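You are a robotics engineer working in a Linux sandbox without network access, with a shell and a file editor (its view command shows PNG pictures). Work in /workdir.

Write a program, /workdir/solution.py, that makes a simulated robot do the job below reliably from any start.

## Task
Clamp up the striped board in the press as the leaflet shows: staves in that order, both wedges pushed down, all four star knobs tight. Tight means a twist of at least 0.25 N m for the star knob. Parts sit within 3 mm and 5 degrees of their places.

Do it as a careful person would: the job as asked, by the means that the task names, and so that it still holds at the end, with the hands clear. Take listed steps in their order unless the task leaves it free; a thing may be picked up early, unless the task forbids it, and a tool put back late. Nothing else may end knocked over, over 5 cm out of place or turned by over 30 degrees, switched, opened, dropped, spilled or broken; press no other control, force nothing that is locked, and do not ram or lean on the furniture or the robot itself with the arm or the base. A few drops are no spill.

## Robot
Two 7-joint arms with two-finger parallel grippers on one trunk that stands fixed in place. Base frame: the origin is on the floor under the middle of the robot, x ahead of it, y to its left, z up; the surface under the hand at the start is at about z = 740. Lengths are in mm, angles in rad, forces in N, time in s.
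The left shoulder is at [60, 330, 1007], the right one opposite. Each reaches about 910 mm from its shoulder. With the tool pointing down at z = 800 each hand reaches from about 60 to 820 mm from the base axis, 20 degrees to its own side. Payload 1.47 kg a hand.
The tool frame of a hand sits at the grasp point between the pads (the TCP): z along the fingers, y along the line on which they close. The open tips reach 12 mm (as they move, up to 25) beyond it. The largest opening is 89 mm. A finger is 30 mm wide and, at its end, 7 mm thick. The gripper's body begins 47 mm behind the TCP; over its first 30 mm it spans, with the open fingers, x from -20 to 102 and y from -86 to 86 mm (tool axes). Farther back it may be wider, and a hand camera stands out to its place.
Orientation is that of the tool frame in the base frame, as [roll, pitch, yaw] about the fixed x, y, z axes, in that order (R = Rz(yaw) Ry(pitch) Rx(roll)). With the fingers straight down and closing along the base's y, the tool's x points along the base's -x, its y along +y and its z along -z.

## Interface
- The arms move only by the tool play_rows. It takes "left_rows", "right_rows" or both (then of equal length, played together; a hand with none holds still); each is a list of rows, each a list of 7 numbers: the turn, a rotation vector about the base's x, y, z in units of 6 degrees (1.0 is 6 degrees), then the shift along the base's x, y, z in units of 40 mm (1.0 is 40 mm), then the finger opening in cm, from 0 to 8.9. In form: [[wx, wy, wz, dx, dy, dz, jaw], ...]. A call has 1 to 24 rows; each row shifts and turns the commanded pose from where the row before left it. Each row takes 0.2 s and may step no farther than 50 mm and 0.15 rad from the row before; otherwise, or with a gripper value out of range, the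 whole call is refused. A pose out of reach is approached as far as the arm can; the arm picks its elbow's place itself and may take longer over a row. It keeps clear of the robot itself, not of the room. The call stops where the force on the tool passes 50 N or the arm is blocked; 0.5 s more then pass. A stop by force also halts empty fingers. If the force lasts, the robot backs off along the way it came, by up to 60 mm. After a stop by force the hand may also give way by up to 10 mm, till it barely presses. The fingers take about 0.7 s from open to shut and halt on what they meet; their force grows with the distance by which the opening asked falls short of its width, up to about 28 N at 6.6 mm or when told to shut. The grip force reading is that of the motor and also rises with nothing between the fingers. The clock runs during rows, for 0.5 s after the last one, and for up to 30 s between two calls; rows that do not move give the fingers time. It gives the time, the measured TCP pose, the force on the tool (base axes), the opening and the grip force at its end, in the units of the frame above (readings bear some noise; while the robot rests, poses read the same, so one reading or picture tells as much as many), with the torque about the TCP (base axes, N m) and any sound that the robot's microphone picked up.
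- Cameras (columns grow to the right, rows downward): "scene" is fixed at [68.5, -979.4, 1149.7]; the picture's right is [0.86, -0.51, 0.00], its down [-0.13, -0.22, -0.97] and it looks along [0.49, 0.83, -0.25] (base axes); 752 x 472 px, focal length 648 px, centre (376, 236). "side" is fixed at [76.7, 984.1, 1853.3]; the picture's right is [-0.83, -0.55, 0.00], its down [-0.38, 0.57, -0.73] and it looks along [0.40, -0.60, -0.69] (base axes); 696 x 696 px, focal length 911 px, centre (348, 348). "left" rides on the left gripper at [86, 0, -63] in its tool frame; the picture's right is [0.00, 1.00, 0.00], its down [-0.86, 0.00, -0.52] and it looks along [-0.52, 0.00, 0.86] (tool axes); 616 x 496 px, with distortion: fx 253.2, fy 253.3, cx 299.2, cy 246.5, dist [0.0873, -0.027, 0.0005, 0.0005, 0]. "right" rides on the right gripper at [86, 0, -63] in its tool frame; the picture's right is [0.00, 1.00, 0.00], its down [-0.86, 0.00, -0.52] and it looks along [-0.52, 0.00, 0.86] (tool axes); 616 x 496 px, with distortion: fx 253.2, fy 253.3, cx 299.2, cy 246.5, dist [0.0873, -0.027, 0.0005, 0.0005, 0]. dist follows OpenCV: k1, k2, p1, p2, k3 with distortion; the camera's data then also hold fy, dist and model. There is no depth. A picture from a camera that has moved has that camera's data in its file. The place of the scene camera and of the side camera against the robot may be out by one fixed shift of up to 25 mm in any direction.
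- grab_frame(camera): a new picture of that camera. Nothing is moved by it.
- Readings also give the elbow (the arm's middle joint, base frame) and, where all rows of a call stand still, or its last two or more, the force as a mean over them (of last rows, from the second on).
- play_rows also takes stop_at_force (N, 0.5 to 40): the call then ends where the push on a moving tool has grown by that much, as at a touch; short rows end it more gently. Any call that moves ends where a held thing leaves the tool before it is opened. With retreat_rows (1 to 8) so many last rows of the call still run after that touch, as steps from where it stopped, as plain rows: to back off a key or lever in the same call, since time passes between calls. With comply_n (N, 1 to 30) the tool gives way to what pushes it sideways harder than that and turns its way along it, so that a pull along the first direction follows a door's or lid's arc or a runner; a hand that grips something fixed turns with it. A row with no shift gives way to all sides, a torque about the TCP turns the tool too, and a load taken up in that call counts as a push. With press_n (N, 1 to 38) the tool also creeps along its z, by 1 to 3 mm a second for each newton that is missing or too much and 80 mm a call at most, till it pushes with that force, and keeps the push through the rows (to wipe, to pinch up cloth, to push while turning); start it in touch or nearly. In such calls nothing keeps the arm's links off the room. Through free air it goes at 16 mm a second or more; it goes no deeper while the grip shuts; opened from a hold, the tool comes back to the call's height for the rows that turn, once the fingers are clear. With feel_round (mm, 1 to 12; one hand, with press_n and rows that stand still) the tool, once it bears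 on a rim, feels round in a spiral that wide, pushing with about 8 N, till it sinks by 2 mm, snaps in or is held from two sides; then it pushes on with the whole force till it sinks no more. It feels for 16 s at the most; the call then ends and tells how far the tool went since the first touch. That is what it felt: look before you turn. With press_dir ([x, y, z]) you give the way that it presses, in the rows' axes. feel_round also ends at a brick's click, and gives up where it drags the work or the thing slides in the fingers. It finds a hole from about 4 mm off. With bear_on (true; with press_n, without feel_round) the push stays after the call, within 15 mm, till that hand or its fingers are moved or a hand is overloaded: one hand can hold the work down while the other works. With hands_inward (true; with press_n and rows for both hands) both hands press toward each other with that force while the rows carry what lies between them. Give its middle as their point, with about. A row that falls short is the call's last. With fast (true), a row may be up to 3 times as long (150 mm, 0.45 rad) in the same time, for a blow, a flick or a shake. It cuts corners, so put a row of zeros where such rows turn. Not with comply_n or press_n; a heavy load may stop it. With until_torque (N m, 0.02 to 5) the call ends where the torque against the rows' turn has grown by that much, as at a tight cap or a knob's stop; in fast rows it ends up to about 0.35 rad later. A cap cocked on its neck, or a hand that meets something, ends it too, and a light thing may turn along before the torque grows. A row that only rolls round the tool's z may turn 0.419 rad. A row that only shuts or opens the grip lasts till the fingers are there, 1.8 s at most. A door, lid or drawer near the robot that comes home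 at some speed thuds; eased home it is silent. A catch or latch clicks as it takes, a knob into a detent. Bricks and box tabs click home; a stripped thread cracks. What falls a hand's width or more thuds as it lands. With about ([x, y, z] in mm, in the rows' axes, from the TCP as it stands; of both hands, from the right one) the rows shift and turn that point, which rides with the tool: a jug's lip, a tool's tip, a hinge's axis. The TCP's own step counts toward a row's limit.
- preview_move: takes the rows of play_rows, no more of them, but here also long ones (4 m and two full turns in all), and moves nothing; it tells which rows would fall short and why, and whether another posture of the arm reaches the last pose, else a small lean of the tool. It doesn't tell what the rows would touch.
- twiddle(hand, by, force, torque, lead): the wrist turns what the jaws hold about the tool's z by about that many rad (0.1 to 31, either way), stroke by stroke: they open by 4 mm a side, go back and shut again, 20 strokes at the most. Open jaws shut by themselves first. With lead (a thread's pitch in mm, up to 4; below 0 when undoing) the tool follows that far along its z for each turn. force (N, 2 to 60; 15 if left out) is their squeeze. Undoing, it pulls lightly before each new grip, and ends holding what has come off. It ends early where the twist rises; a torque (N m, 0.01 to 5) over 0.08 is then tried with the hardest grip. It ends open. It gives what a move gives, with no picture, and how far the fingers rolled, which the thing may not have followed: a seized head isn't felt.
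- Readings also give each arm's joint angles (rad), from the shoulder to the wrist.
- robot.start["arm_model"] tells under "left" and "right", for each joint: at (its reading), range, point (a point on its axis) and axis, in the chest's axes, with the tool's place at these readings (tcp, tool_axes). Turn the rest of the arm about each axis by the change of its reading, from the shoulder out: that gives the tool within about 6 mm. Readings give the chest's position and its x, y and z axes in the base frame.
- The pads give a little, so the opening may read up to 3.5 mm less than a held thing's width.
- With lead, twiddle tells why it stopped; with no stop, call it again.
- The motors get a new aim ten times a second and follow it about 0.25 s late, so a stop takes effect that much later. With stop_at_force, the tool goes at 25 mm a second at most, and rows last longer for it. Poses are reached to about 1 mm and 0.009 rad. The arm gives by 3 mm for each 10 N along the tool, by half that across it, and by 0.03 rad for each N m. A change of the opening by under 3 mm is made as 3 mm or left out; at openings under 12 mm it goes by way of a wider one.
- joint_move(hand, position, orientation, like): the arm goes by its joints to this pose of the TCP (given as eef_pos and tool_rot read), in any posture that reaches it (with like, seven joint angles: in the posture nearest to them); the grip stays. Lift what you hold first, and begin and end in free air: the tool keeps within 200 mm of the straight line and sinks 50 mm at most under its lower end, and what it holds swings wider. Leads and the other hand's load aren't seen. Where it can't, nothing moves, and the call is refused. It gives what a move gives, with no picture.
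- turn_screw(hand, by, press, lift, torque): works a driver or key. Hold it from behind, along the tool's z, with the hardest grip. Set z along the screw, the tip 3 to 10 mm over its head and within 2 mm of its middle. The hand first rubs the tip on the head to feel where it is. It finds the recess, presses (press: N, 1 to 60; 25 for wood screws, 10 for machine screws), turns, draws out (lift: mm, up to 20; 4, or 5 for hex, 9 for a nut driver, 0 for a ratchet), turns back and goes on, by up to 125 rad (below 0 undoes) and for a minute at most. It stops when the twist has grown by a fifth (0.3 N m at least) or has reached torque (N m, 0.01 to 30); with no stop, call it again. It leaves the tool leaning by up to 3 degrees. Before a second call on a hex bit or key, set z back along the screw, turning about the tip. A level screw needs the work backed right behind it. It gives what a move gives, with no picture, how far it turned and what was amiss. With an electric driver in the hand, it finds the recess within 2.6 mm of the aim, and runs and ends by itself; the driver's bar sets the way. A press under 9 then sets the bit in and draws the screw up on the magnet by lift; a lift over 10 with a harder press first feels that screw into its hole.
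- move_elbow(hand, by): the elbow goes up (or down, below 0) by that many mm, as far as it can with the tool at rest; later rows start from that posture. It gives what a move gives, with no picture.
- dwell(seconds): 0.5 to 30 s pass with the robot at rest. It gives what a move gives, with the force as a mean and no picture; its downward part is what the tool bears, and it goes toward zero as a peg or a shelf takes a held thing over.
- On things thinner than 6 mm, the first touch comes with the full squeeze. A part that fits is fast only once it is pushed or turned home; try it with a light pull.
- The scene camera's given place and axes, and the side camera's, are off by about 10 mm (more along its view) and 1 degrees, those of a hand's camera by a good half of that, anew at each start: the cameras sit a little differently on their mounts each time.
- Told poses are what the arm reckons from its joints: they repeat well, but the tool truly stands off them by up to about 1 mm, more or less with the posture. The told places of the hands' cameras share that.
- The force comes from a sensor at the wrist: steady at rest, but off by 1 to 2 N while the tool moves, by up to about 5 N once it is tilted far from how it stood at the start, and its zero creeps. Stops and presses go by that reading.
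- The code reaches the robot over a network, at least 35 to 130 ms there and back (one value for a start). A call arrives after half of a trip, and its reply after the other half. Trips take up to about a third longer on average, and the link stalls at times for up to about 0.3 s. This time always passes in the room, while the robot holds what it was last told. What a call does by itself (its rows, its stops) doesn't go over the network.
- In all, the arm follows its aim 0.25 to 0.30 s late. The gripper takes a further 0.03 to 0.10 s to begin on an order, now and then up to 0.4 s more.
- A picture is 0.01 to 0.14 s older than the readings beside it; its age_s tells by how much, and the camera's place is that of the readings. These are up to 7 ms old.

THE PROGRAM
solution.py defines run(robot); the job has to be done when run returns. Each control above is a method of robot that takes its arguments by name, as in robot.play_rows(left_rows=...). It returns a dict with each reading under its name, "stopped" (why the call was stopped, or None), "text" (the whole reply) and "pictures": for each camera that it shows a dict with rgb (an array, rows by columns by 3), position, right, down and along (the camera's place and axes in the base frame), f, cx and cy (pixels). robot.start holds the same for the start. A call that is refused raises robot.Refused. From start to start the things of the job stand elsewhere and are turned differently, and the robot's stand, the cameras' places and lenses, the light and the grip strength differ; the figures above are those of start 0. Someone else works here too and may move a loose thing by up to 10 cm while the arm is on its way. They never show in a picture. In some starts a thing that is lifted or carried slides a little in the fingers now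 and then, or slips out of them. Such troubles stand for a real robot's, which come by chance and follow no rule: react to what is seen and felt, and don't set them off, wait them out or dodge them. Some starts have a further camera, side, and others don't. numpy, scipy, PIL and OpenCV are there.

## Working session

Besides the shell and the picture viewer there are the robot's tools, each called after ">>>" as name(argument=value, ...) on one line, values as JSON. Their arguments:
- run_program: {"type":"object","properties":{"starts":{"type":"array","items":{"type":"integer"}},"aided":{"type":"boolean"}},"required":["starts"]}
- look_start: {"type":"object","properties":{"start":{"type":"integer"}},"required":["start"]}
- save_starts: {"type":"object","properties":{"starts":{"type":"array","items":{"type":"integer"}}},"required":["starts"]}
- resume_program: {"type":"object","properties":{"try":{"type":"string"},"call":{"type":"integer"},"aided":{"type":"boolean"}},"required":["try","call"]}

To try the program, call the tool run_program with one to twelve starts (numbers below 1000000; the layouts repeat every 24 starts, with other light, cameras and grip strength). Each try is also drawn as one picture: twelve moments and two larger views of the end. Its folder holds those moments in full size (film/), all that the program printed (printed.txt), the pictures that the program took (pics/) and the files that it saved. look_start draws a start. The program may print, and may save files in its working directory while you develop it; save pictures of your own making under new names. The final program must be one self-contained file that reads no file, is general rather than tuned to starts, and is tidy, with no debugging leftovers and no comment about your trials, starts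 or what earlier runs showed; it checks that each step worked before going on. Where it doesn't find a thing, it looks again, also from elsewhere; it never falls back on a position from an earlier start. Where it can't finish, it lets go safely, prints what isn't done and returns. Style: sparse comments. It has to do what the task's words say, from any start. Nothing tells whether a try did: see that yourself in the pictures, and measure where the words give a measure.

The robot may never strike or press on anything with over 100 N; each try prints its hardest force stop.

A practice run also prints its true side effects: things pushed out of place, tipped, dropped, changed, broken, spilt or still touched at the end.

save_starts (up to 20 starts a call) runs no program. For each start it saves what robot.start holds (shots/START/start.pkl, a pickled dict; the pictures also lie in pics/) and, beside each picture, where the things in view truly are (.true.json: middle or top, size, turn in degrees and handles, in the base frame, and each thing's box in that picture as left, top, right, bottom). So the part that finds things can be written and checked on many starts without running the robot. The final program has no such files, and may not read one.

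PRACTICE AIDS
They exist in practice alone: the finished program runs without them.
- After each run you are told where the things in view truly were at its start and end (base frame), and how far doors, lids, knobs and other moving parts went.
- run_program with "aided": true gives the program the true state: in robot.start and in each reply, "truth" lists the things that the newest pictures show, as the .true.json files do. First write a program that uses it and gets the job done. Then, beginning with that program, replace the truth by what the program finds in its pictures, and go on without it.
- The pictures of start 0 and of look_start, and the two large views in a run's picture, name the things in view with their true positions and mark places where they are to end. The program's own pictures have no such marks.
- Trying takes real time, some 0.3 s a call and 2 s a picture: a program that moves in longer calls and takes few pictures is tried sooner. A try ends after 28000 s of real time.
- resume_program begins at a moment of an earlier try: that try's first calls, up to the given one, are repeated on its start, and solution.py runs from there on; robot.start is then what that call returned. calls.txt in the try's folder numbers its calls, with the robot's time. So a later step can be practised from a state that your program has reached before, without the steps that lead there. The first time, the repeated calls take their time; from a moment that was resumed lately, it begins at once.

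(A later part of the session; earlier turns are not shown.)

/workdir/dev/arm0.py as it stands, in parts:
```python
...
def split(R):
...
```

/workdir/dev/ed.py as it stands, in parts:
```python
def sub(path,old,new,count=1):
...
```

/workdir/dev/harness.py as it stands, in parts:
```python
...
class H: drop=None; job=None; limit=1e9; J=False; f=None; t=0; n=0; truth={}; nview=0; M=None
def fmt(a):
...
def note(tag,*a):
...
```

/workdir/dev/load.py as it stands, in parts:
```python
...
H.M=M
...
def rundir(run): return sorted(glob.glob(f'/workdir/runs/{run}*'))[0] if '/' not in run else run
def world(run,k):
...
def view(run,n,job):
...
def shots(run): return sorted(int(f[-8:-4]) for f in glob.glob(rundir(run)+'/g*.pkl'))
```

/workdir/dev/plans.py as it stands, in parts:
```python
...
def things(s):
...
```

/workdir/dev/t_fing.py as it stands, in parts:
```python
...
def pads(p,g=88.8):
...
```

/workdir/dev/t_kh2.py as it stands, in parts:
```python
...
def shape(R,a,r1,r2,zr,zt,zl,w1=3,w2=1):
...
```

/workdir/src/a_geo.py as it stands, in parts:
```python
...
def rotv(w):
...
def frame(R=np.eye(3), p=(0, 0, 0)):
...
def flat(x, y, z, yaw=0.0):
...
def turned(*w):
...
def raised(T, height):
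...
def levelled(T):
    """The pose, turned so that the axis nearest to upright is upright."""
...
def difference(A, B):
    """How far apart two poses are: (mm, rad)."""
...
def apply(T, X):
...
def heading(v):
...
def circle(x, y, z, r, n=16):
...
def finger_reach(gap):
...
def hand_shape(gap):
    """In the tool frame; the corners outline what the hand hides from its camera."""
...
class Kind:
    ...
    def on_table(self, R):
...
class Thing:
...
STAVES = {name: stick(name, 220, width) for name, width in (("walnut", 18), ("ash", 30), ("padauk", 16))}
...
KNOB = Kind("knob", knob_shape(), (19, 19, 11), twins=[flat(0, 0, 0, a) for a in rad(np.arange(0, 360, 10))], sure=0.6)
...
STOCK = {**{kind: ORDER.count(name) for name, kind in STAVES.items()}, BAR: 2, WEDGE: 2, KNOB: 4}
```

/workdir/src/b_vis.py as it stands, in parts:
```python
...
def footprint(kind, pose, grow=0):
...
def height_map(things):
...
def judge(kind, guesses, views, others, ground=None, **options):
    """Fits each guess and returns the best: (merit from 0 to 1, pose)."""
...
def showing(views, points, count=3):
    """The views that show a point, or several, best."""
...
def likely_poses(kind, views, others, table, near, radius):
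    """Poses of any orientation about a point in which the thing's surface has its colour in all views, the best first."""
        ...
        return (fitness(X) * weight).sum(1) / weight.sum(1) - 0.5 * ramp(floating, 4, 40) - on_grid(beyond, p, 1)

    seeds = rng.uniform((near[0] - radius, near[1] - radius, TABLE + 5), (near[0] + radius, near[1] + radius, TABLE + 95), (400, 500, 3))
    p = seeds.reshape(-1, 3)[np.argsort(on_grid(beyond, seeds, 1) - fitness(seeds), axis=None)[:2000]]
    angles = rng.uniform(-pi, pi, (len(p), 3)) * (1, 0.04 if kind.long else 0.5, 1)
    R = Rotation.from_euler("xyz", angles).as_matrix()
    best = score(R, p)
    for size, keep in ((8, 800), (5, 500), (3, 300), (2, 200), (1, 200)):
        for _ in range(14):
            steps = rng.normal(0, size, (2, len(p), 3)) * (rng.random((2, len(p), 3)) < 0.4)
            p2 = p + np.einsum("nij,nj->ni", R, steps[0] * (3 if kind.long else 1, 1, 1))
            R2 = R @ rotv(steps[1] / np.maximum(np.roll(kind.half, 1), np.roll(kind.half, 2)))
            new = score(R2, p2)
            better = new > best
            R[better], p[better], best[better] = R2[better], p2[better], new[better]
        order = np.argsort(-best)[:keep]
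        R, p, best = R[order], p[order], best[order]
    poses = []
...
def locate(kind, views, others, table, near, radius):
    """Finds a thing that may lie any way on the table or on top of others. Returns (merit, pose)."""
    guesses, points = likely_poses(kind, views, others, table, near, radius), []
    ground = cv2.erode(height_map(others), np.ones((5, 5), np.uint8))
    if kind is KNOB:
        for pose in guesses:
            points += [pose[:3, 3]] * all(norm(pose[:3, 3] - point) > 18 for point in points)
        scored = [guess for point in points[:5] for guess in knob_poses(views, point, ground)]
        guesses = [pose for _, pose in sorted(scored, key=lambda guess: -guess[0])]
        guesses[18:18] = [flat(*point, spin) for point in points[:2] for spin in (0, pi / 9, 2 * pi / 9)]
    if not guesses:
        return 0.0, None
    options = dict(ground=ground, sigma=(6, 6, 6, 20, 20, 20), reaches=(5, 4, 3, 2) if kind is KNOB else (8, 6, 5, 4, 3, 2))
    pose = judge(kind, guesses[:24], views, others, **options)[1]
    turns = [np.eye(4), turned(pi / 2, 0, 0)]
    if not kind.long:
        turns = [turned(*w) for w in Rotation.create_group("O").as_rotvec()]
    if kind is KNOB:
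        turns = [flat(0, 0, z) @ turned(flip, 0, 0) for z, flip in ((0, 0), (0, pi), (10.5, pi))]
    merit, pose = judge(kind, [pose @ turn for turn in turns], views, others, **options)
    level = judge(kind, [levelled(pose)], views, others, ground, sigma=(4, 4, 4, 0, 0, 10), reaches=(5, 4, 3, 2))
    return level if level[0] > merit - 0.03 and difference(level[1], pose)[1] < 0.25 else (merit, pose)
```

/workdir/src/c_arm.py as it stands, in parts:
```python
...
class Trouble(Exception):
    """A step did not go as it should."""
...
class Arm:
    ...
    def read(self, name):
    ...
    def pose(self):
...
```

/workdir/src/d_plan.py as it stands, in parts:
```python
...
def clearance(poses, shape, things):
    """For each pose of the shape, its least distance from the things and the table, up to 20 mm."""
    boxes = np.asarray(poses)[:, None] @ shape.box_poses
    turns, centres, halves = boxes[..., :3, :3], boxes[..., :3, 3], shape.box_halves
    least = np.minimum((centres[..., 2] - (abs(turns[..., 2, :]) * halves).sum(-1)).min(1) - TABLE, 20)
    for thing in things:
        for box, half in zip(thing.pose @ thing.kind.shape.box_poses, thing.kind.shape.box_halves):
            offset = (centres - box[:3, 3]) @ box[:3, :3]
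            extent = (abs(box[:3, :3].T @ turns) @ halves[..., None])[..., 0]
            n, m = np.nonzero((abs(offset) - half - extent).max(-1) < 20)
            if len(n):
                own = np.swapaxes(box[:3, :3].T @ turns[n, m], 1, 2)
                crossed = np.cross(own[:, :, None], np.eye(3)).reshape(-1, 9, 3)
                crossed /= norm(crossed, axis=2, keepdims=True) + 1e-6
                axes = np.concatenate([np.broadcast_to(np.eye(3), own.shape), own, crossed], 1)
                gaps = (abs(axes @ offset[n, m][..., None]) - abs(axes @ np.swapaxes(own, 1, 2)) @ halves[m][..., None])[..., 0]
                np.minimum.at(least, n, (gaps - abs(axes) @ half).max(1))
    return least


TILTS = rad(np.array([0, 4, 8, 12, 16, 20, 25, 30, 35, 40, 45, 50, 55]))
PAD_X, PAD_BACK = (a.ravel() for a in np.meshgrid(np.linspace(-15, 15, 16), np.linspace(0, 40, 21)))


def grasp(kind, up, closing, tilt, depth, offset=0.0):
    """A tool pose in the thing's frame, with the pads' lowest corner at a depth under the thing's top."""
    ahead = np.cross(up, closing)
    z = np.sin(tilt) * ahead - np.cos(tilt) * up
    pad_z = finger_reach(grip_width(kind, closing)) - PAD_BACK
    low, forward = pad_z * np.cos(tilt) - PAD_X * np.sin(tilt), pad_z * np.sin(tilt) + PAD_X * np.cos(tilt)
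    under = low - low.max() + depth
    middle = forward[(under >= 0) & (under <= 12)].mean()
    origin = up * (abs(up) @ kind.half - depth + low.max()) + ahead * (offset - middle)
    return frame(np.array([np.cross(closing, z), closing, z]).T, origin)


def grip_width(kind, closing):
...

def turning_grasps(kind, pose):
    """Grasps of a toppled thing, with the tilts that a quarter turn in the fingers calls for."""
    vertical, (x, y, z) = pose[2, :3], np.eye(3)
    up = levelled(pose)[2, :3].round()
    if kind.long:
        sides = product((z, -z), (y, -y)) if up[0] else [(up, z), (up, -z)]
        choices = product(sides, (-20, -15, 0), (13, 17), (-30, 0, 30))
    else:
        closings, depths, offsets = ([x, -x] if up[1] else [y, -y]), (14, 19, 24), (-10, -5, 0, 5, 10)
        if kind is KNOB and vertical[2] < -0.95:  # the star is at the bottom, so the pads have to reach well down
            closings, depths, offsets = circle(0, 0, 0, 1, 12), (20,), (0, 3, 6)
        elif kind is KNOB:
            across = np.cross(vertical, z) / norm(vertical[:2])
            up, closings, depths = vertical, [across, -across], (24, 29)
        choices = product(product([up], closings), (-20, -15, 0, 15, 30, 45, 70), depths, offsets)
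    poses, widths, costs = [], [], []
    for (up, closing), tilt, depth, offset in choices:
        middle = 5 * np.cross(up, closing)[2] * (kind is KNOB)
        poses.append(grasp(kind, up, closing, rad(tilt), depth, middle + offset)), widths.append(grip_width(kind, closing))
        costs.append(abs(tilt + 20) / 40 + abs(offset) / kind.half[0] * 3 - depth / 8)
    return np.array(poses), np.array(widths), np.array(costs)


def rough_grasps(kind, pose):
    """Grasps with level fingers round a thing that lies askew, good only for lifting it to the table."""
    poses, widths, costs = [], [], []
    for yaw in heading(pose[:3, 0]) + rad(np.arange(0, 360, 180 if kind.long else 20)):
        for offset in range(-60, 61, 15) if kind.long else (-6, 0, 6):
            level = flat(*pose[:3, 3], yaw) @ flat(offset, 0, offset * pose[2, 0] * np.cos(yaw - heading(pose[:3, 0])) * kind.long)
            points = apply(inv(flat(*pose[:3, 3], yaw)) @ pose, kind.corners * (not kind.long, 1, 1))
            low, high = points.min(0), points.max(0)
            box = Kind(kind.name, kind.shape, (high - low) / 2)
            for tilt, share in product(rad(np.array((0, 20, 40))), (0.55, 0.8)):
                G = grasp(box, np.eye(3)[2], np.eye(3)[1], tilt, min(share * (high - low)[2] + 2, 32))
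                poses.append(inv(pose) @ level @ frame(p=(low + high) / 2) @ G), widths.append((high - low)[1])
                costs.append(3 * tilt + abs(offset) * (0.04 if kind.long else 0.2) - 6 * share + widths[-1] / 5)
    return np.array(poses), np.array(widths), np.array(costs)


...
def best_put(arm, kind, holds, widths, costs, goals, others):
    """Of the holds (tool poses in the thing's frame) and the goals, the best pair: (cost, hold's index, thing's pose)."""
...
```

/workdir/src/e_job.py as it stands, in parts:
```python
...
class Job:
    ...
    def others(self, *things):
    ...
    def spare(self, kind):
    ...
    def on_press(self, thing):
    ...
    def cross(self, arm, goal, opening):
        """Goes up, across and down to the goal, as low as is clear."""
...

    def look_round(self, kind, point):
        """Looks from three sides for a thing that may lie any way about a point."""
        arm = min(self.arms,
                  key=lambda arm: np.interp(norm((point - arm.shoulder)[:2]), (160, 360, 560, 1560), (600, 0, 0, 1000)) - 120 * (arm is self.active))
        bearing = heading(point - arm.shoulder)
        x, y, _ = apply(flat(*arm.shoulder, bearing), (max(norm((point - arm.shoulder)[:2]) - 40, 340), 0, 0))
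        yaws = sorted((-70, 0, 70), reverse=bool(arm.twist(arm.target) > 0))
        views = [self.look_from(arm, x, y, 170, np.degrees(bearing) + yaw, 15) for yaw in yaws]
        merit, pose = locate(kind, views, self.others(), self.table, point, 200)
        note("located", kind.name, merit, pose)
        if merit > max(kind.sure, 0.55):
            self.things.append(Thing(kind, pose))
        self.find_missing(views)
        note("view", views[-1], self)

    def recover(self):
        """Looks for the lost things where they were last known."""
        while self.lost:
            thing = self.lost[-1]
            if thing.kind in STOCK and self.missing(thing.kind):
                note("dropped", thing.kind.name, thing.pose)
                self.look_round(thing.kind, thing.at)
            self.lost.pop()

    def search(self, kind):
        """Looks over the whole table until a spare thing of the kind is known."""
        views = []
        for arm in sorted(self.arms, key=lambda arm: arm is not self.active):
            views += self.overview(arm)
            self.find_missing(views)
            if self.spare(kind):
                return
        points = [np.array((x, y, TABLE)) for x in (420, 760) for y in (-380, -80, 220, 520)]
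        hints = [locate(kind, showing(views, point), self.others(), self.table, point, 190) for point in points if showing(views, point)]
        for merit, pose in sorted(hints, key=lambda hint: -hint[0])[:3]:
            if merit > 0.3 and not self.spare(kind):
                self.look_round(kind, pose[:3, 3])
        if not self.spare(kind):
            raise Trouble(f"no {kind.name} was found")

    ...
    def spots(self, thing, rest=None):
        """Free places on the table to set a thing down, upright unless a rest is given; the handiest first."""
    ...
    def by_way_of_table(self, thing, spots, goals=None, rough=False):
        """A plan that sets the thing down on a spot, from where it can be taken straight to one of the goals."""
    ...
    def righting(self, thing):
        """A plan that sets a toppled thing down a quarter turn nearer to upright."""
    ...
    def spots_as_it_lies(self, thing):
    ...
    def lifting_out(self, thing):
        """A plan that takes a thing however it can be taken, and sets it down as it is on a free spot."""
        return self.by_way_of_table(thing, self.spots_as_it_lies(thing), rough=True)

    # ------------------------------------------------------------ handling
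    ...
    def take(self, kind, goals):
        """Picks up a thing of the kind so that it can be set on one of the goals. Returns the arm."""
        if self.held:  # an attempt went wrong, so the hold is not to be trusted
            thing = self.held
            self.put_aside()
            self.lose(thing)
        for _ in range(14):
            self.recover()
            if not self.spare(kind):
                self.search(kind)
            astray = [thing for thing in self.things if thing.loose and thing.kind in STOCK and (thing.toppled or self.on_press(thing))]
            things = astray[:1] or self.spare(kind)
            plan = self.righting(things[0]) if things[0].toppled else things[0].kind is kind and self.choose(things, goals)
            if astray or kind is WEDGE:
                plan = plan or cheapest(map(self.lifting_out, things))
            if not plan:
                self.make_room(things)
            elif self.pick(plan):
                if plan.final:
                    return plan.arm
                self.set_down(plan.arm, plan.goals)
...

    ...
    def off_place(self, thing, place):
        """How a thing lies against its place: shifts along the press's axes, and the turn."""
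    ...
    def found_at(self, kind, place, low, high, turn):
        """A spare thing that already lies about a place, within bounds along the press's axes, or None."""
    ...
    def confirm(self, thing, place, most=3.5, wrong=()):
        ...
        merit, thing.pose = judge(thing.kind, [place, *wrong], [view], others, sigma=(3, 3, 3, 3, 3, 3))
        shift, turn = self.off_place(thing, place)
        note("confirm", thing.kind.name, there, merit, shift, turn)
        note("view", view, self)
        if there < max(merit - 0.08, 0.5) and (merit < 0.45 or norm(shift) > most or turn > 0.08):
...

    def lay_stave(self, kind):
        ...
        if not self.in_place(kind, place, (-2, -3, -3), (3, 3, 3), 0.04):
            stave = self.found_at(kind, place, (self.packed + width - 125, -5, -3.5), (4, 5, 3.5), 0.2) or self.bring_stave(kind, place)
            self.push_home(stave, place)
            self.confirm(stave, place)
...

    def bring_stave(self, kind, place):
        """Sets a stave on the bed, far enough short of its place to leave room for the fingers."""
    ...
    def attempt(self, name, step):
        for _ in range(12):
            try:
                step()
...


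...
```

```bash
cd /workdir; cat dev/ed.py; cat > dev/e30.py <<'E'
from ed import *
# true penetration depth for parallel boxes
sub(P,"""                crossed = np.cross(own[:, :, None], np.eye(3)).reshape(-1, 9, 3)
                crossed /= norm(crossed, axis=2, keepdims=True) + 1e-6
""","""                crossed = np.cross(own[:, :, None], np.eye(3)).reshape(-1, 9, 3) + 1e-9
                crossed /= norm(crossed, axis=2, keepdims=True)
""")
sub(P,'''def grasp(kind, up, closing, tilt, depth, offset=0.0):
    """A tool pose in the thing's frame, with the pads' lowest corner at a depth under the thing's top."""
    ahead = np.cross(up, closing)
    z = np.sin(tilt) * ahead - np.cos(tilt) * up
''','''def tool_axes(up, closing, tilt):
    z = np.sin(tilt) * np.cross(up, closing) - np.cos(tilt) * up
    return np.array([np.cross(closing, z), closing, z]).T


def grasp(kind, up, closing, tilt, depth, offset=0.0):
    """A tool pose in the thing's frame, with the pads' lowest corner at a depth under the thing's top."""
''')
sub(P,"""ahead * (offset - middle)
    return frame(np.array([np.cross(closing, z), closing, z]).T, origin)
""","""np.cross(up, closing) * (offset - middle)
    return frame(tool_axes(up, closing, tilt), origin)
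""")
s=open(P).read(); a=s.index('def turning_grasps'); b=s.index('def rough_grasps')
s=s[:a]+'''def turning_grasps(kind, pose):
    """Grasps of a toppled thing, with the tilts that a quarter turn in the fingers calls for."""
    (x, y, z), up = np.eye(3), levelled(pose)[2, :3].round()
    if kind is KNOB:
        return star_grasps(pose[2, :3])
    if kind.long:
        sides = product((z, -z), (y, -y)) if up[0] else [(up, z), (up, -z)]
        choices = product(sides, (-20, -15, 0), (13, 17), (-30, 0, 30))
    else:
        choices = product(product([up], [x, -x] if up[1] else [y, -y]), TURNING_TILTS, (14, 19, 24), (-10, -5, 0, 5, 10))
    poses, widths, costs = [], [], []
    for (up, closing), tilt, depth, offset in choices:
        poses.append(grasp(kind, up, closing, rad(tilt), depth, offset)), widths.append(grip_width(kind, closing))
        costs.append(abs(tilt + 20) / 40 + abs(offset) / kind.half[0] * 3 - depth / 8)
    return np.array(poses), np.array(widths), np.array(costs)


def star_grasps(up):
    """Grasps of a toppled knob that have the upper part of its star well between the pads."""
    if up[2] < -0.95:
        up, closings = np.array((0, 0, -1.0)), circle(0, 0, 0, 1, 12)
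    else:
        closings = np.outer((1, -1), (up[1], -up[0], 0)) / norm(up[:2])
    star, width = np.array((0, 0, 5 + 4 * up[2])), grip_width(KNOB, closings[0])
    poses, costs = [], []
    for closing, tilt, aside, depth in product(closings, TURNING_TILTS, (-8, -4, 0, 4, 8), (3, 6, 10)):
        R = tool_axes(up, closing, rad(tilt))
        poses.append(frame(R, star - R @ (aside, 0, finger_reach(width) - depth)))
        costs.append(abs(tilt + 20) / 40 + abs(aside) / 6 - depth / 3)
    return np.array(poses), np.full(len(poses), width), np.array(costs)


'''+s[b:]
s=s.replace("PAD_X, PAD_BACK =","TURNING_TILTS = (-20, -15, 0, 15, 30, 45, 70)  # degrees\nPAD_X, PAD_BACK =")
open(P,'w').write(s)
E
cd dev; cp ../src/d_plan.py ../tmp/d_plan_e29.py; python e30.py; cat > t_up3.py <<'E'
from replay import *
import d_plan
job=world('037_start336',20); H.f=sys.stdout
rng=np.random.default_rng(int(sys.argv[1])); n=0
def cover(G):
    x,_,z=apply(inv(G),[(0,0,h) for h in (0,5,10)]).T; return np.minimum(15-abs(x),finger_reach(38)-z)
for k in range(14):
    x,y=rng.uniform(340,760),rng.uniform(-450,550); tilt=rng.choice([74,74,90,180])
    p=flat(x,y,0,rng.uniform(0,6.3))@KNOB.on_table(rotv((0,rad(tilt),0))@rotv((0,0,rng.uniform(0,6)))); t=Thing(KNOB,p)
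    if clearance([raised(p,25)],KNOB.shape,job.others())[0]<15 or job.on_press(t): continue
    job.things.append(t); job.active=job.right; t0=time.time()
    pl=job.righting(t)
    if pl:
        b=best_put(pl.arm,KNOB,pl.hold[None],np.array([38.]),np.zeros(1),pl.goals,job.others(t))
        print('%.0f %.0f t%d h%.0f'%(x,y,tilt,np.degrees(heading(p[:3,2]))),pl.arm.side,'%.2f'%pl.cost,fmt(pl.tool),cover(pl.hold),'->',fmt(b[2]@pl.hold),'%.1f %.1f'%(clearance([pl.tool],hand_shape(38),[])[0],clearance([b[2]@pl.hold],hand_shape(38),[])[0]),'%.1fs'%(time.time()-t0))
    else: print('%.0f %.0f t%d h%.0f'%(x,y,tilt,np.degrees(heading(p[:3,2]))),'NONE %.1fs'%(time.time()-t0))
    job.things.remove(t)
E
(python t_up3.py 0 > ../tmp/a.txt & python t_up3.py 1 > ../tmp/b.txt; wait); cat ../tmp/a.txt ../tmp/b.txt; nproc
```

```text
def sub(path,old,new,count=1):
    s=open(path).read(); assert old in s,(path,old); open(path,'w').write(s.replace(old,new) if count==0 else s.replace(old,new,count))
def between(path,a,b,new):
    s=open(path).read(); i=s.index(a); j=s.index(b,i) if b else len(s); open(path,'w').write(s[:i]+new+s[j:])
G,V,A,P,J=['/workdir/src/'+n+'.py' for n in('a_geo','b_vis','c_arm','d_plan','e_job')]
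733 366 t90 h-51 NONE 0.9s
466 -27 t74 h45 right 9.92 <472.9 -20.4 781.2 y44.9 t0.0> [1.3 2.7 4.1] -> <429.8 40.7 766.8 y89.5 t74.0> 17.0 4.8 0.1s
397 271 t90 h-170 right 6.19 <379.6 268.6 769.3 y-170.4 t20.0> [ 2.3  7.  11.7] -> <428.8 79.5 768.4 y83.3 t70.0> 1.4 6.0 0.1s
544 439 t74 h129 left 2.49 <532.5 453.6 770.1 y129.2 t20.0> [ 2.1  6.1 10.2] -> <423.3 60.8 771.9 y-6.5 t54.0> 2.3 5.6 0.1s
475 144 t180 h122 right 6.15 <469.9 149.2 770.5 y137.3 t20.0> [ 3.9 -0.8 -5.5] -> <430.0 41.1 766.4 y90.0 t70.0> 2.7 4.1 5.4s
481 -300 t180 h-73 right 6.15 <477.8 -293.3 770.5 y118.2 t20.0> [ 3.9 -0.8 -5.5] -> <430.0 41.1 766.4 y90.0 t70.0> 2.7 4.1 5.4s
362 -45 t74 h72 right 2.38 <367.6 -28.1 769.0 y71.7 t20.0> [ 2.1  6.1 10.2] -> <426.5 54.2 771.9 y58.8 t54.0> 1.2 5.6 0.2s
555 500 t74 h-18 left 2.64 <572.3 495.0 770.4 y-17.6 t20.0> [ 2.1  6.1 10.2] -> <423.3 30.8 771.9 y-7.2 t54.0> 2.6 5.6 0.1s
518 378 t74 h148 left 4.63 <502.0 387.7 772.9 y-32.3 t45.0> [0.7 5.  9.4] -> <432.9 68.3 773.0 y71.1 t29.0> 5.2 4.6 0.1s
352 304 t180 h119 right 6.15 <344.3 303.8 770.5 y178.0 t20.0> [ 3.9 -0.8 -5.5] -> <430.0 41.1 766.4 y90.0 t70.0> 2.7 4.1 5.3s
467 3 t90 h48 NONE 0.7s
425 -188 t74 h101 right 2.38 <421.9 -169.8 770.4 y101.2 t20.0> [ 2.1  6.1 10.2] -> <426.9 54.0 771.9 y63.2 t54.0> 2.5 5.6 0.2s
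752 512 t180 h-98 left 8.39 <735.4 507.1 765.4 y15.6 t70.0> [ 3.3  1.6 -1.5] -> <427.0 46.2 776.1 y-88.2 t22.3> 3.0 4.2 4.5s
456 -289 t74 h-174 left 3.96 <438.2 -291.3 769.8 y-173.7 t20.0> [ 2.1  6.1 10.2] -> <423.2 60.0 771.9 y0.2 t54.0> 2.0 5.6 0.2s
602 327 t180 h-139 left 7.30 <607.9 322.6 770.5 y-34.1 t20.0> [ 3.9 -0.8 -5.5] -> <441.1 -60.0 766.4 y0.0 t70.0> 2.7 4.1 15.2s
357 79 t180 h23 right 6.15 <358.9 85.5 770.5 y72.0 t20.0> [ 3.9 -0.8 -5.5] -> <430.0 41.1 766.4 y90.0 t70.0> 2.7 4.1 5.6s
627 337 t180 h69 left 7.30 <633.0 341.1 770.5 y33.3 t20.0> [ 3.9 -0.8 -5.5] -> <441.1 -60.0 766.4 y0.0 t70.0> 2.7 4.1 14.7s
420 -368 t74 h-49 right 2.38 <432.3 -382.2 770.9 y-49.1 t20.0> [ 2.1  6.1 10.2] -> <426.5 54.2 771.9 y58.7 t54.0> 3.0 5.6 0.1s
2
```

```bash
cd /workdir/dev; cat > e31.py <<'E'
from ed import *
sub(J,"""            stave = self.found_at(kind, place, (self.packed + width - 125, -5, -3.5), (4, 5, 3.5), 0.2) or self.bring_stave(kind, place)
""","""            short = max(125 - self.packed - width, 19)  # from this far off it still lies between the rails
            stave = self.found_at(kind, place, (-short, -5, -3.5), (4, 5, 3.5), 0.2) or self.bring_stave(kind, place)
""")
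sub(J,"""        shift, turn = self.off_place(thing, place)
        note("confirm",""","""        shift, turn = self.off_place(thing, place)
        shift[2] = max(shift[2], 0)  # nothing can lie below its place
        note("confirm",""")
sub(J,"""        return self.by_way_of_table(thing, self.spots_as_it_lies(thing), rough=True)
""","""        spots = self.spots_as_it_lies(thing)
        to_be_righted = thing.toppled == 1 and self.by_way_of_table(thing, spots[:60], self.spots(thing)[:100], rough=True)
        return to_be_righted or self.by_way_of_table(thing, spots, rough=True)
""")
sub(J,"        for _ in range(14):\n            self.recover()","        for n in range(14):\n            self.recover()")
sub(J,"""            things = astray[:1] or self.spare(kind)
""","""            things = astray[:1] or self.spare(kind)
            if n and astray and things[0].kind is kind and not things[0].toppled:
                raise Trouble(f"the {kind.name} still lies on the press")  # it may turn out to lie in its place
""")
sub(J,"        for _ in range(12):\n            try:","        for _ in range(16):\n            try:")
sub(J,'''    def look_round(self, kind, point):
        """Looks from three sides for a thing that may lie any way about a point."""
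        arm = min(''','''    def look_round(self, kind, near):
        """Looks from three sides for a thing that may lie any way about a pose."""
        point = near[:3, 3]
        arm = min(''')
sub(J,"locate(kind, views, self.others(), self.table, point, 200)","locate(kind, views, self.others(), self.table, near, 200)")
sub(J,"self.look_round(thing.kind, thing.at)","self.look_round(thing.kind, thing.pose)")
sub(J,"self.look_round(kind, pose[:3, 3])","self.look_round(kind, pose)")
sub(J,"""        hints = [locate(kind, showing(views, point), self.others(), self.table, point, 190) for point in points if showing(views, point)]
""","""        hints = [locate(kind, showing(views, p), self.others(), self.table, frame(p=p), 190) for p in points if showing(views, p)]
""")
sub(V,'''    """Finds a thing that may lie any way on the table or on top of others. Returns (merit, pose)."""
    guesses, points = likely_poses(kind, views, others, table, near, radius), []''','''    """Finds a thing that may lie any way near a pose, on the table or on top of others. Returns (merit, pose)."""
    guesses, points = likely_poses(kind, views, others, table, near[:3, 3], radius), []''')
sub(V,"pose = judge(kind, guesses[:24], views, others, **options)[1]\n    turns = [np.eye(4), turned(pi / 2, 0, 0)]",
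      "pose = judge(kind, [*guesses[:24], near], views, others, **options)[1]\n    turns = [np.eye(4), turned(pi / 2, 0, 0), flat(-20, 0, 0), flat(20, 0, 0)]")
E
python e31.py; cat > t_362.py <<'E'
from load import *
H.f=sys.stdout
job=world('041_start362',5); K=STAVES['padauk']
job.things=[t for t in job.things if not (t.kind is K and t.loose)]
print([ (t.kind.name,t.loose) for t in job.things])
sh=shots('041_start362'); i=sh.index(267); vs=[view('041_start362',n,job) for n in sh[i-2:i+1]]
for near in (flat(638.8,52.3,766,pi/2),flat(600,0,800,0)):
    t=time.time(); m,p=locate(K,vs,job.others(),job.table,near,200); print('%.2f'%m,fmt(p),'%.1fs'%(time.time()-t))
job=world('041_start371',22)
job.things=[t for t in job.things if not (t.kind is KNOB and t.loose)]
for p in (frame(Rotation.from_euler('xyz',[33.2,35,-55.9],degrees=True).as_matrix(),(604.3,122.4,794.6)),frame(Rotation.from_euler('xyz',[20.2,40.7,35.1],degrees=True).as_matrix(),(615.8,137.9,793.8)),
   frame(Rotation.from_euler('xyz',[89.3,54.1,75.8],degrees=True).as_matrix(),(433.2,59.6,759.5))):
    t=Thing(KNOB,p); job.things.append(t); t0=time.time()
    for f in (job.righting,job.lifting_out):
        pl=f(t); print(f.__name__, pl and (pl.arm.side,'%.2f'%pl.cost,fmt(pl.tool),pl.opening,pl.width,fmt(pl.goals[0][0]),np.round(pl.goals[0][0][:3,2],1)),'%.1fs'%(time.time()-t0))
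    job.things.remove(t)
E
python t_362.py
```

```text
[('press', False), ('leaflet', False), ('holder', True), ('walnut', True), ('walnut', False), ('walnut', False), ('ash', True), ('ash', False), ('padauk', False), ('bar', True), ('bar', True), ('wedge', True), ('wedge', True), ('knob', True), ('knob', True), ('knob', True), ('knob', True)]
0.79 <645.0 51.0 772.2 y-90.1 t50.8> 2.9s
0.94 <640.3 51.2 769.0 | 0.0 0.0 -90.0> 2.7s
righting None 0.1s
lifting_out ('left', '5.45', '<603.6 119.5 809.7 y-15.9 t0.0>', np.float64(56.0), np.float64(34.91413364754678), '<430.0 60.0 754.4 | 33.2 35.0 30.0>', array([ 0.7, -0.2,  0.7])) 3.0s
righting ('left', '2.93', '<621.3 138.4 817.6 y5.7 t0.0>', np.float64(58.0), np.float64(38.0), '<430.0 60.0 751.0 | 0.0 0.0 0.0>', array([0., 0., 1.])) 0.2s
lifting_out ('left', '4.76', '<619.5 138.3 808.7 y-44.9 t0.0>', np.float64(56.0), np.float64(35.575818682684215), '<430.0 60.0 754.5 | 20.2 40.7 60.0>', array([0.6, 0.4, 0.7])) 3.1s
righting None 1.7s
lifting_out ('right', '5.00', '<433.5 59.6 771.8 y75.8 t0.0>', np.float64(44.0), np.float64(22.790120267439598), '<430.0 60.0 757.8 | 89.3 54.1 135.0>', array([0.7, 0.7, 0. ])) 8.3s
```

```bash
cd /workdir/dev; cat t_loc.py; grep -c located ../runs/*/log.txt 2>/dev/null | grep -v ':0' | awk -F: '{s+=$2} END {print s}'; du -sh ../runs
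```

```text
"""t_loc.py kind runs... : locate against the truth on saved drops; montage in tmp/a.png"""
from load import *
K={k.name:k for k in STOCK}
def cases(run,name):
    k=0; near=None
    for l in open(rundir(run)+'/log.txt'):
        w=l.split()
        if len(w)>3 and w[2]=='STEP': k=int(w[3])
        if len(w)>3 and w[2]=='dropped': near=np.array([float(w[4][1:]),float(w[5]),float(w[6])])
        if len(w)>3 and w[2]=='located' and w[3] in name and near is not None: yield k,int(w[0]),K[w[3]],near; near=None
ims=[]; seen=set() #.note=lambda t,*a: print('     ','%.2f'%a[0],a[1][:3,3],'tilt %.0f'%np.degrees(np.arccos(a[1][2,2])),end=' -> ') if t=='outlines' and a else 0
for run in [os.path.basename(d) for a in sys.argv[2:] for d in sorted(glob.glob(f'/workdir/runs/{a}*'))]:
  for k,n0,kind,near in cases(run,sys.argv[1]):
    job=world(run,k); V=[view(run,n,job) for n in [n for n in shots(run) if n<=n0][-3:]]
    truth={tuple(t['centre']):t for v in V for t in v.truth if kind.name in t['name']}
    others=[t for t in job.things if t.kind is not kind or not t.loose or not showing(V,t.at) or any(norm(t.at-c)<4 for c in truth)]
    free=[c for c in truth if not any(t.kind is kind and norm((t.at-c)[:2])<5 for t in others)]
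    if not free: print(run,n0,'not in view'); continue
    c=min(free,key=lambda c:norm(near-c))
    if (run,c) in seen: continue
    seen.add((run,c)); t0=time.time(); m,p=locate(kind,V,others,near,200)
    print(len(ims),run[4:],n0,'%.2f'%m,'none' if p is None else 'err %.1f tilt %.0f'%(norm(p[:3,3]-c),np.degrees(np.arccos(p[2,2].clip(-1,1)))),'| true',np.array(c),truth[c].get('tilt'),'%.1fs'%(time.time()-t0),flush=True)
    v=(showing(V,np.array(c)) or V)[0]; im=draw(v,[Thing(kind,p)] if p is not None else [],3); u,w=(v.pixels(apply(inv(v.pose),np.array(c)))*3).clip(0,1480)
    im=cv2.getRectSubPix(im,(220,220),(float(u),float(w))); cv2.putText(im,str(len(ims)),(3,15),0,.5,(0,0,255),2); ims.append(im)
ims+=[ims[0]*0]*(-len(ims)%7); cv2.imwrite('../tmp/a.png',np.vstack([np.hstack(ims[i:i+7]) for i in range(0,len(ims),7)]))
341
7.9G	../runs
```

```bash
cd /workdir/dev; cat > t_loc2.py <<'E'
"""variants of the last stage of locate for sticks, against the truth"""
from load import *
import b_vis
K={k.name:k for k in STOCK}
def cases(run,name):
    k=0; near=None
    for l in open(rundir(run)+'/log.txt'):
        w=l.split()
        if len(w)>3 and w[2]=='STEP': k=int(w[3])
        if len(w)>3 and w[2]=='dropped': near=np.array([float(w[4][1:]),float(w[5]),float(w[6])])
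        if len(w)>3 and w[2]=='located' and w[3] in name and near is not None: yield k,int(w[0]),K[w[3]],near; near=None
seen=set(); part=int(sys.argv[1]); out=[]
runs=[os.path.basename(os.path.dirname(d)) for d in sorted(glob.glob('/workdir/runs/0[2-4]*/log.txt'))][::-1][part::2]
n=0
for run in runs:
  for k,n0,kind,near in cases(run,('walnut','ash','padauk','bar')):
    try: job=world(run,k); V=[view(run,n,job) for n in [n for n in shots(run) if n<=n0][-3:]]
    except Exception as e: continue
    truth={tuple(t['centre']):t for v in V for t in v.truth if kind.name in t['name']}
    others=[t for t in job.things if t.kind is not kind or not t.loose or not showing(V,t.at) or any(norm(t.at-c)<4 for c in truth)]
    free=[c for c in truth if not any(t.kind is kind and norm((t.at-c)[:2])<5 for t in others)]
    if not free: continue
    c=min(free,key=lambda c:norm(near-c))
    if (run,c) in seen: continue
    seen.add((run,c))
    g=likely_poses(kind,V,others,job.table,near,200)
    if not g: print(run,n0,'no guess',c); continue
    ground=cv2.erode(height_map(others),np.ones((5,5),np.uint8)); o=dict(ground=ground,sigma=(6,6,6,20,20,20),reaches=(8,6,5,4,3,2))
    p0=judge(kind,g[:24],V,others,**o)[1]; res=[]
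    base=[np.eye(4),turned(pi/2,0,0)]; sh=[flat(-20,0,0),flat(20,0,0)]; ro=[turned(pi/4,0,0),turned(-pi/4,0,0)]
    for turns in (base,base+sh,base+sh+ro):
        m,p=judge(kind,[p0@t for t in turns],V,others,**o)
        l=judge(kind,[levelled(p)],V,others,ground,sigma=(4,4,4,0,0,10),reaches=(5,4,3,2))
        if l[0]>m-0.03 and difference(l[1],p)[1]<0.25: m,p=l
        res.append('%.2f e%4.1f r%3.0f'%(m,norm(p[:3,3]-c),np.degrees(np.arccos(abs(p[2,2]).clip(0,1)))))
    print(run[:3],run[9:],n0,kind.name,' | '.join(res),'true',truth[c].get('tilt'),int(c[2]),flush=True); n+=1
  if n>45: break
E
(timeout 560 python t_loc2.py 0 > ../tmp/a.txt 2>&1 & timeout 560 python t_loc2.py 1 > ../tmp/b.txt 2>&1; wait); cat ../tmp/a.txt ../tmp/b.txt | wc -l; cat ../tmp/a.txt ../tmp/b.txt | python -c "
import sys,re
for l in sys.stdin:
    m=re.findall(r'([\d.]+) e *([\d.]+) r *(\d+)',l)
    if len(m)<3 or max(float(x[1]) for x in m)>2.5 or max(int(x[2]) for x in m)-min(int(x[2]) for x in m)>5: print(l,end='')
"
```

```text
66
041 371 418 bar 0.91 e 3.8 r 90 | 0.91 e 3.8 r 90 | 0.91 e 3.8 r 90 true 90 755
041 367 332 walnut 0.89 e 2.9 r  0 | 0.89 e 2.9 r  0 | 0.89 e 2.9 r  0 true 0 751
041 362 267 padauk 0.94 e 0.4 r  0 | 0.94 e 0.4 r  0 | 0.68 e 5.5 r 48 true 180 769
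030_start304 229 no guess (618.0, -485.0, 751.0)
024 232 240 walnut 0.49 e551.1 r 17 | 0.49 e551.1 r 17 | 0.49 e551.1 r 17 true 0 751
023 183 606 bar 0.82 e 3.5 r  0 | 0.82 e 3.5 r  0 | 0.82 e 3.5 r  0 true 0 751
023 183 724 bar 0.80 e 3.8 r  0 | 0.80 e 3.8 r  0 | 0.80 e 3.8 r  0 true 0 751
023 183 848 bar 0.88 e182.1 r  0 | 0.88 e182.1 r  0 | 0.88 e182.1 r  0 true 0 751
022 146 166 walnut 0.92 e 2.9 r  6 | 0.92 e 2.9 r  6 | 0.92 e 2.9 r  6 true 5 779
041 360 121 walnut 0.85 e 3.6 r  0 | 0.85 e 3.6 r  0 | 0.85 e 3.6 r  0 true 0 751
```

```bash
cd /workdir/dev; grep -e ' 229 ' -e dropped ../runs/030_start304/log.txt | grep -e located -e dropped | head -5 | cut -c1-150; sed -n '/^def find_table/,/^def find_leaflet/p' ../src/b_vis.py; grep -n 'CELL =\|^CELL\|GRID_X' ../src/b_vis.py | head -4; python - <<'E'
from load import *
ims=[]
for run in sorted(glob.glob('/workdir/runs/041*'))+['/workdir/runs/030_start304']+sorted(glob.glob('/workdir/runs/024*'))[:9]:
    job=world(os.path.basename(run),1); t=job.table.astype(np.uint8)
    im=np.dstack([t*255,cv2.dilate(t,np.ones((33,33),np.uint8))*255,t*255]).astype(np.uint8)
    for th in job.things[1:]:
        im[footprint(th.kind,th.pose)]=(0,0,255)
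    im=cv2.resize(im,(370,int(370*im.shape[0]/im.shape[1]))); cv2.putText(im,run[-12:],(3,14),0,.5,(255,0,0),2); ims.append(im)
cv2.imwrite('../tmp/a.png',np.vstack([np.hstack(ims[i:i+4]) for i in range(0,20,4)]))
E
```

```text
 220  381.6 dropped walnut <633.7 181.5 751.0 | 0.0 0.0 -0.0>
 229  393.8 located walnut 0.00 None
def find_table(views, press):
    """The grid cells of the table top, less its rim."""
    grey = (colour_map(views, "table", TABLE) > 0.5) | footprint(PRESS, press, 10)
    grey = cv2.morphologyEx(grey.astype(np.uint8), cv2.MORPH_OPEN, np.ones((5, 5), np.uint8))
    labels = cv2.connectedComponents(grey)[1]
    top = labels == np.median(labels[footprint(PRESS, press)])
    top = cv2.fillConvexPoly(np.zeros_like(grey), cv2.convexHull(cv2.findNonZero(top.astype(np.uint8))), 1)
    return (cv2.erode(top, np.ones((17, 17), np.uint8)) > 0) & (GRID_X > 245)


def find_leaflet(views, press):
5:CELL = 2.5
6:GRID_X, GRID_Y = np.meshgrid(np.arange(200, 1120, CELL), np.arange(-720, 860, CELL), indexing="ij")
66:            X = apply(inv(self.pose), np.stack([GRID_X, GRID_Y, np.full(GRID_X.shape, z)], -1))
86:            seen &= (GRID_X > 300) & (GRID_X < 850) & (abs(GRID_Y - 80) < 480)Traceback (most recent call last):
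  File "<stdin>", line 4, in <module>
  File "/workdir/dev/load.py", line 11, in world
    job=M.Job(Fake); restore(job,f'{rundir(run)}/state{k:02d}.pkl'); return job
                     ~~~~~~~^^^^^^^^^^^^^^^^^^^^^^^^^^^^^^^^^^^^^^^
  File "/workdir/dev/harness.py", line 50, in restore
    M=H.M; s=pickle.load(open(path,'rb')); K={k.name:k for k in [*M.STOCK,M.HOLDER,M.PRESS,M.LEAFLET]}
                         ~~~~^^^^^^^^^^^
FileNotFoundError: [Errno 2] No such file or directory: '/workdir/runs/024_start231/state01.pkl'
```

View /workdir/tmp/a.png

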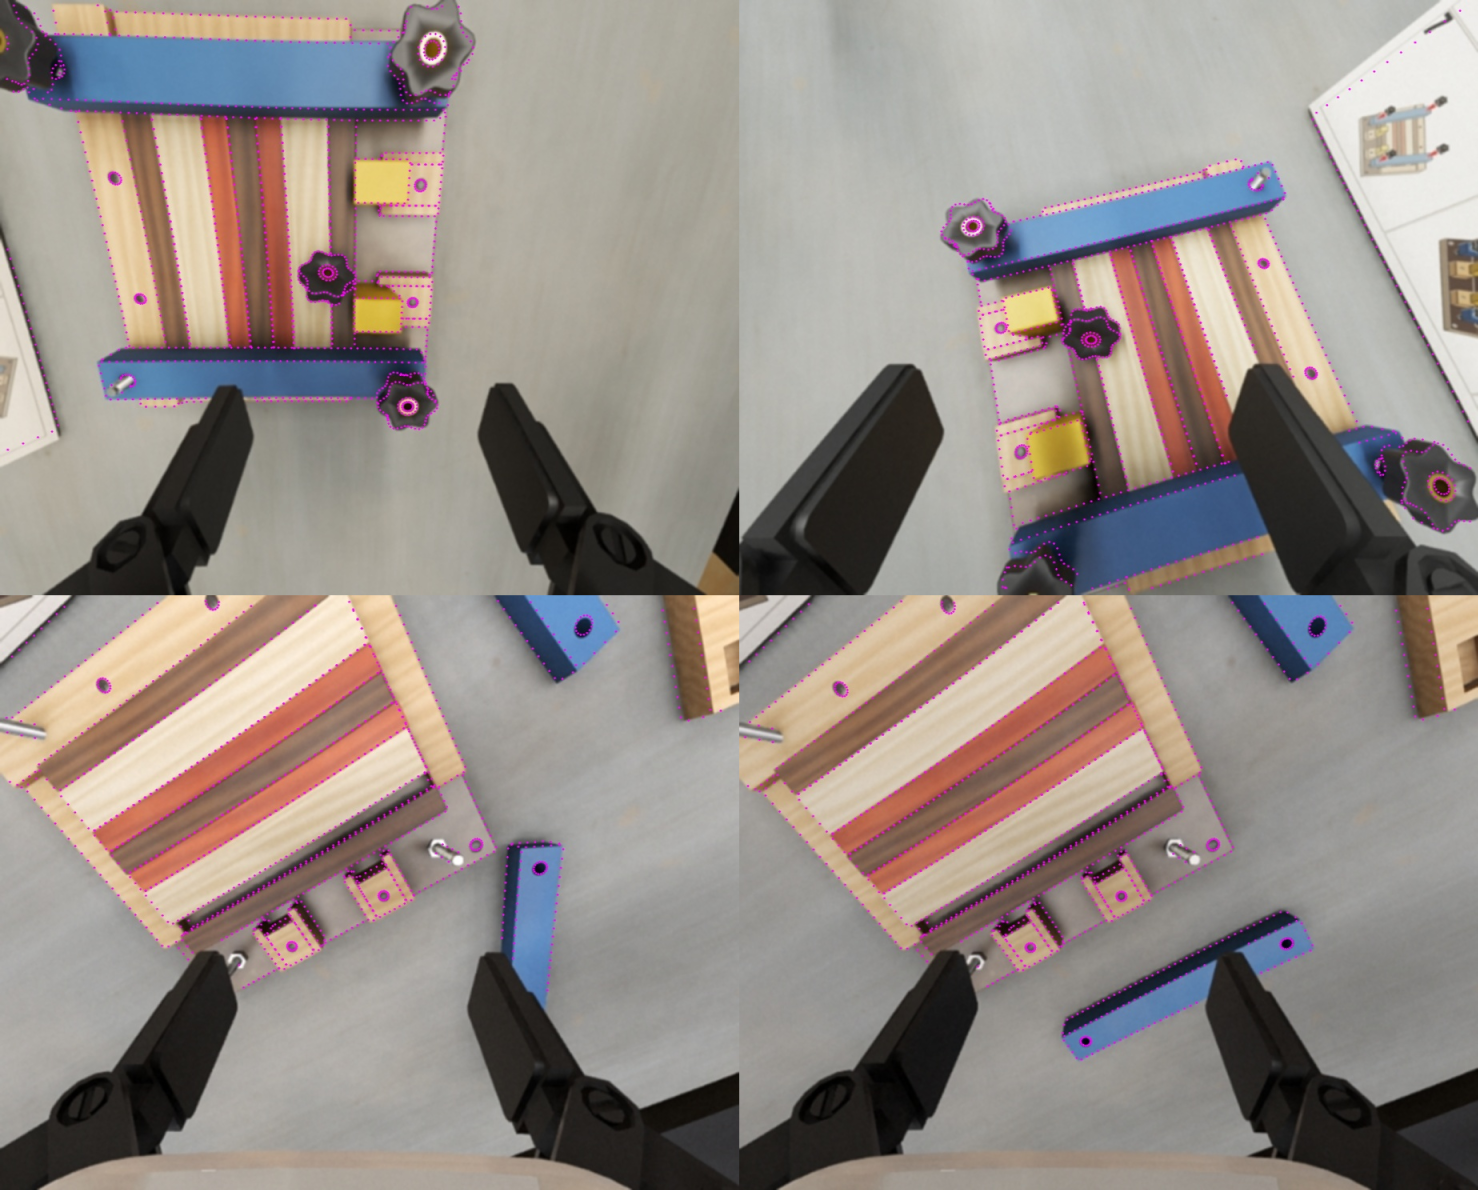

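```bash
cd /workdir/dev; python - <<'E'
from load import *
ims=[]
for run in sorted(glob.glob('/workdir/runs/0[2-4]*/state01.pkl'))[::-1][:20]:
    run=os.path.dirname(run); job=world(os.path.basename(run),1); t=job.table.astype(np.uint8)
    im=np.dstack([t*255,cv2.dilate(t,np.ones((33,33),np.uint8))*255,t*255]).astype(np.uint8)
    for th in job.things[1:]:
        im[footprint(th.kind,th.pose)]=(0,0,255)
    im=cv2.resize(im,(300,int(300*im.shape[0]/im.shape[1]))); cv2.putText(im,run[-12:],(3,14),0,.5,(255,0,0),2); ims.append(im)
cv2.imwrite('../tmp/a.png',np.vstack([np.hstack(ims[i:i+4]) for i in range(0,20,4)]))
E
```

```text
(no output)
```

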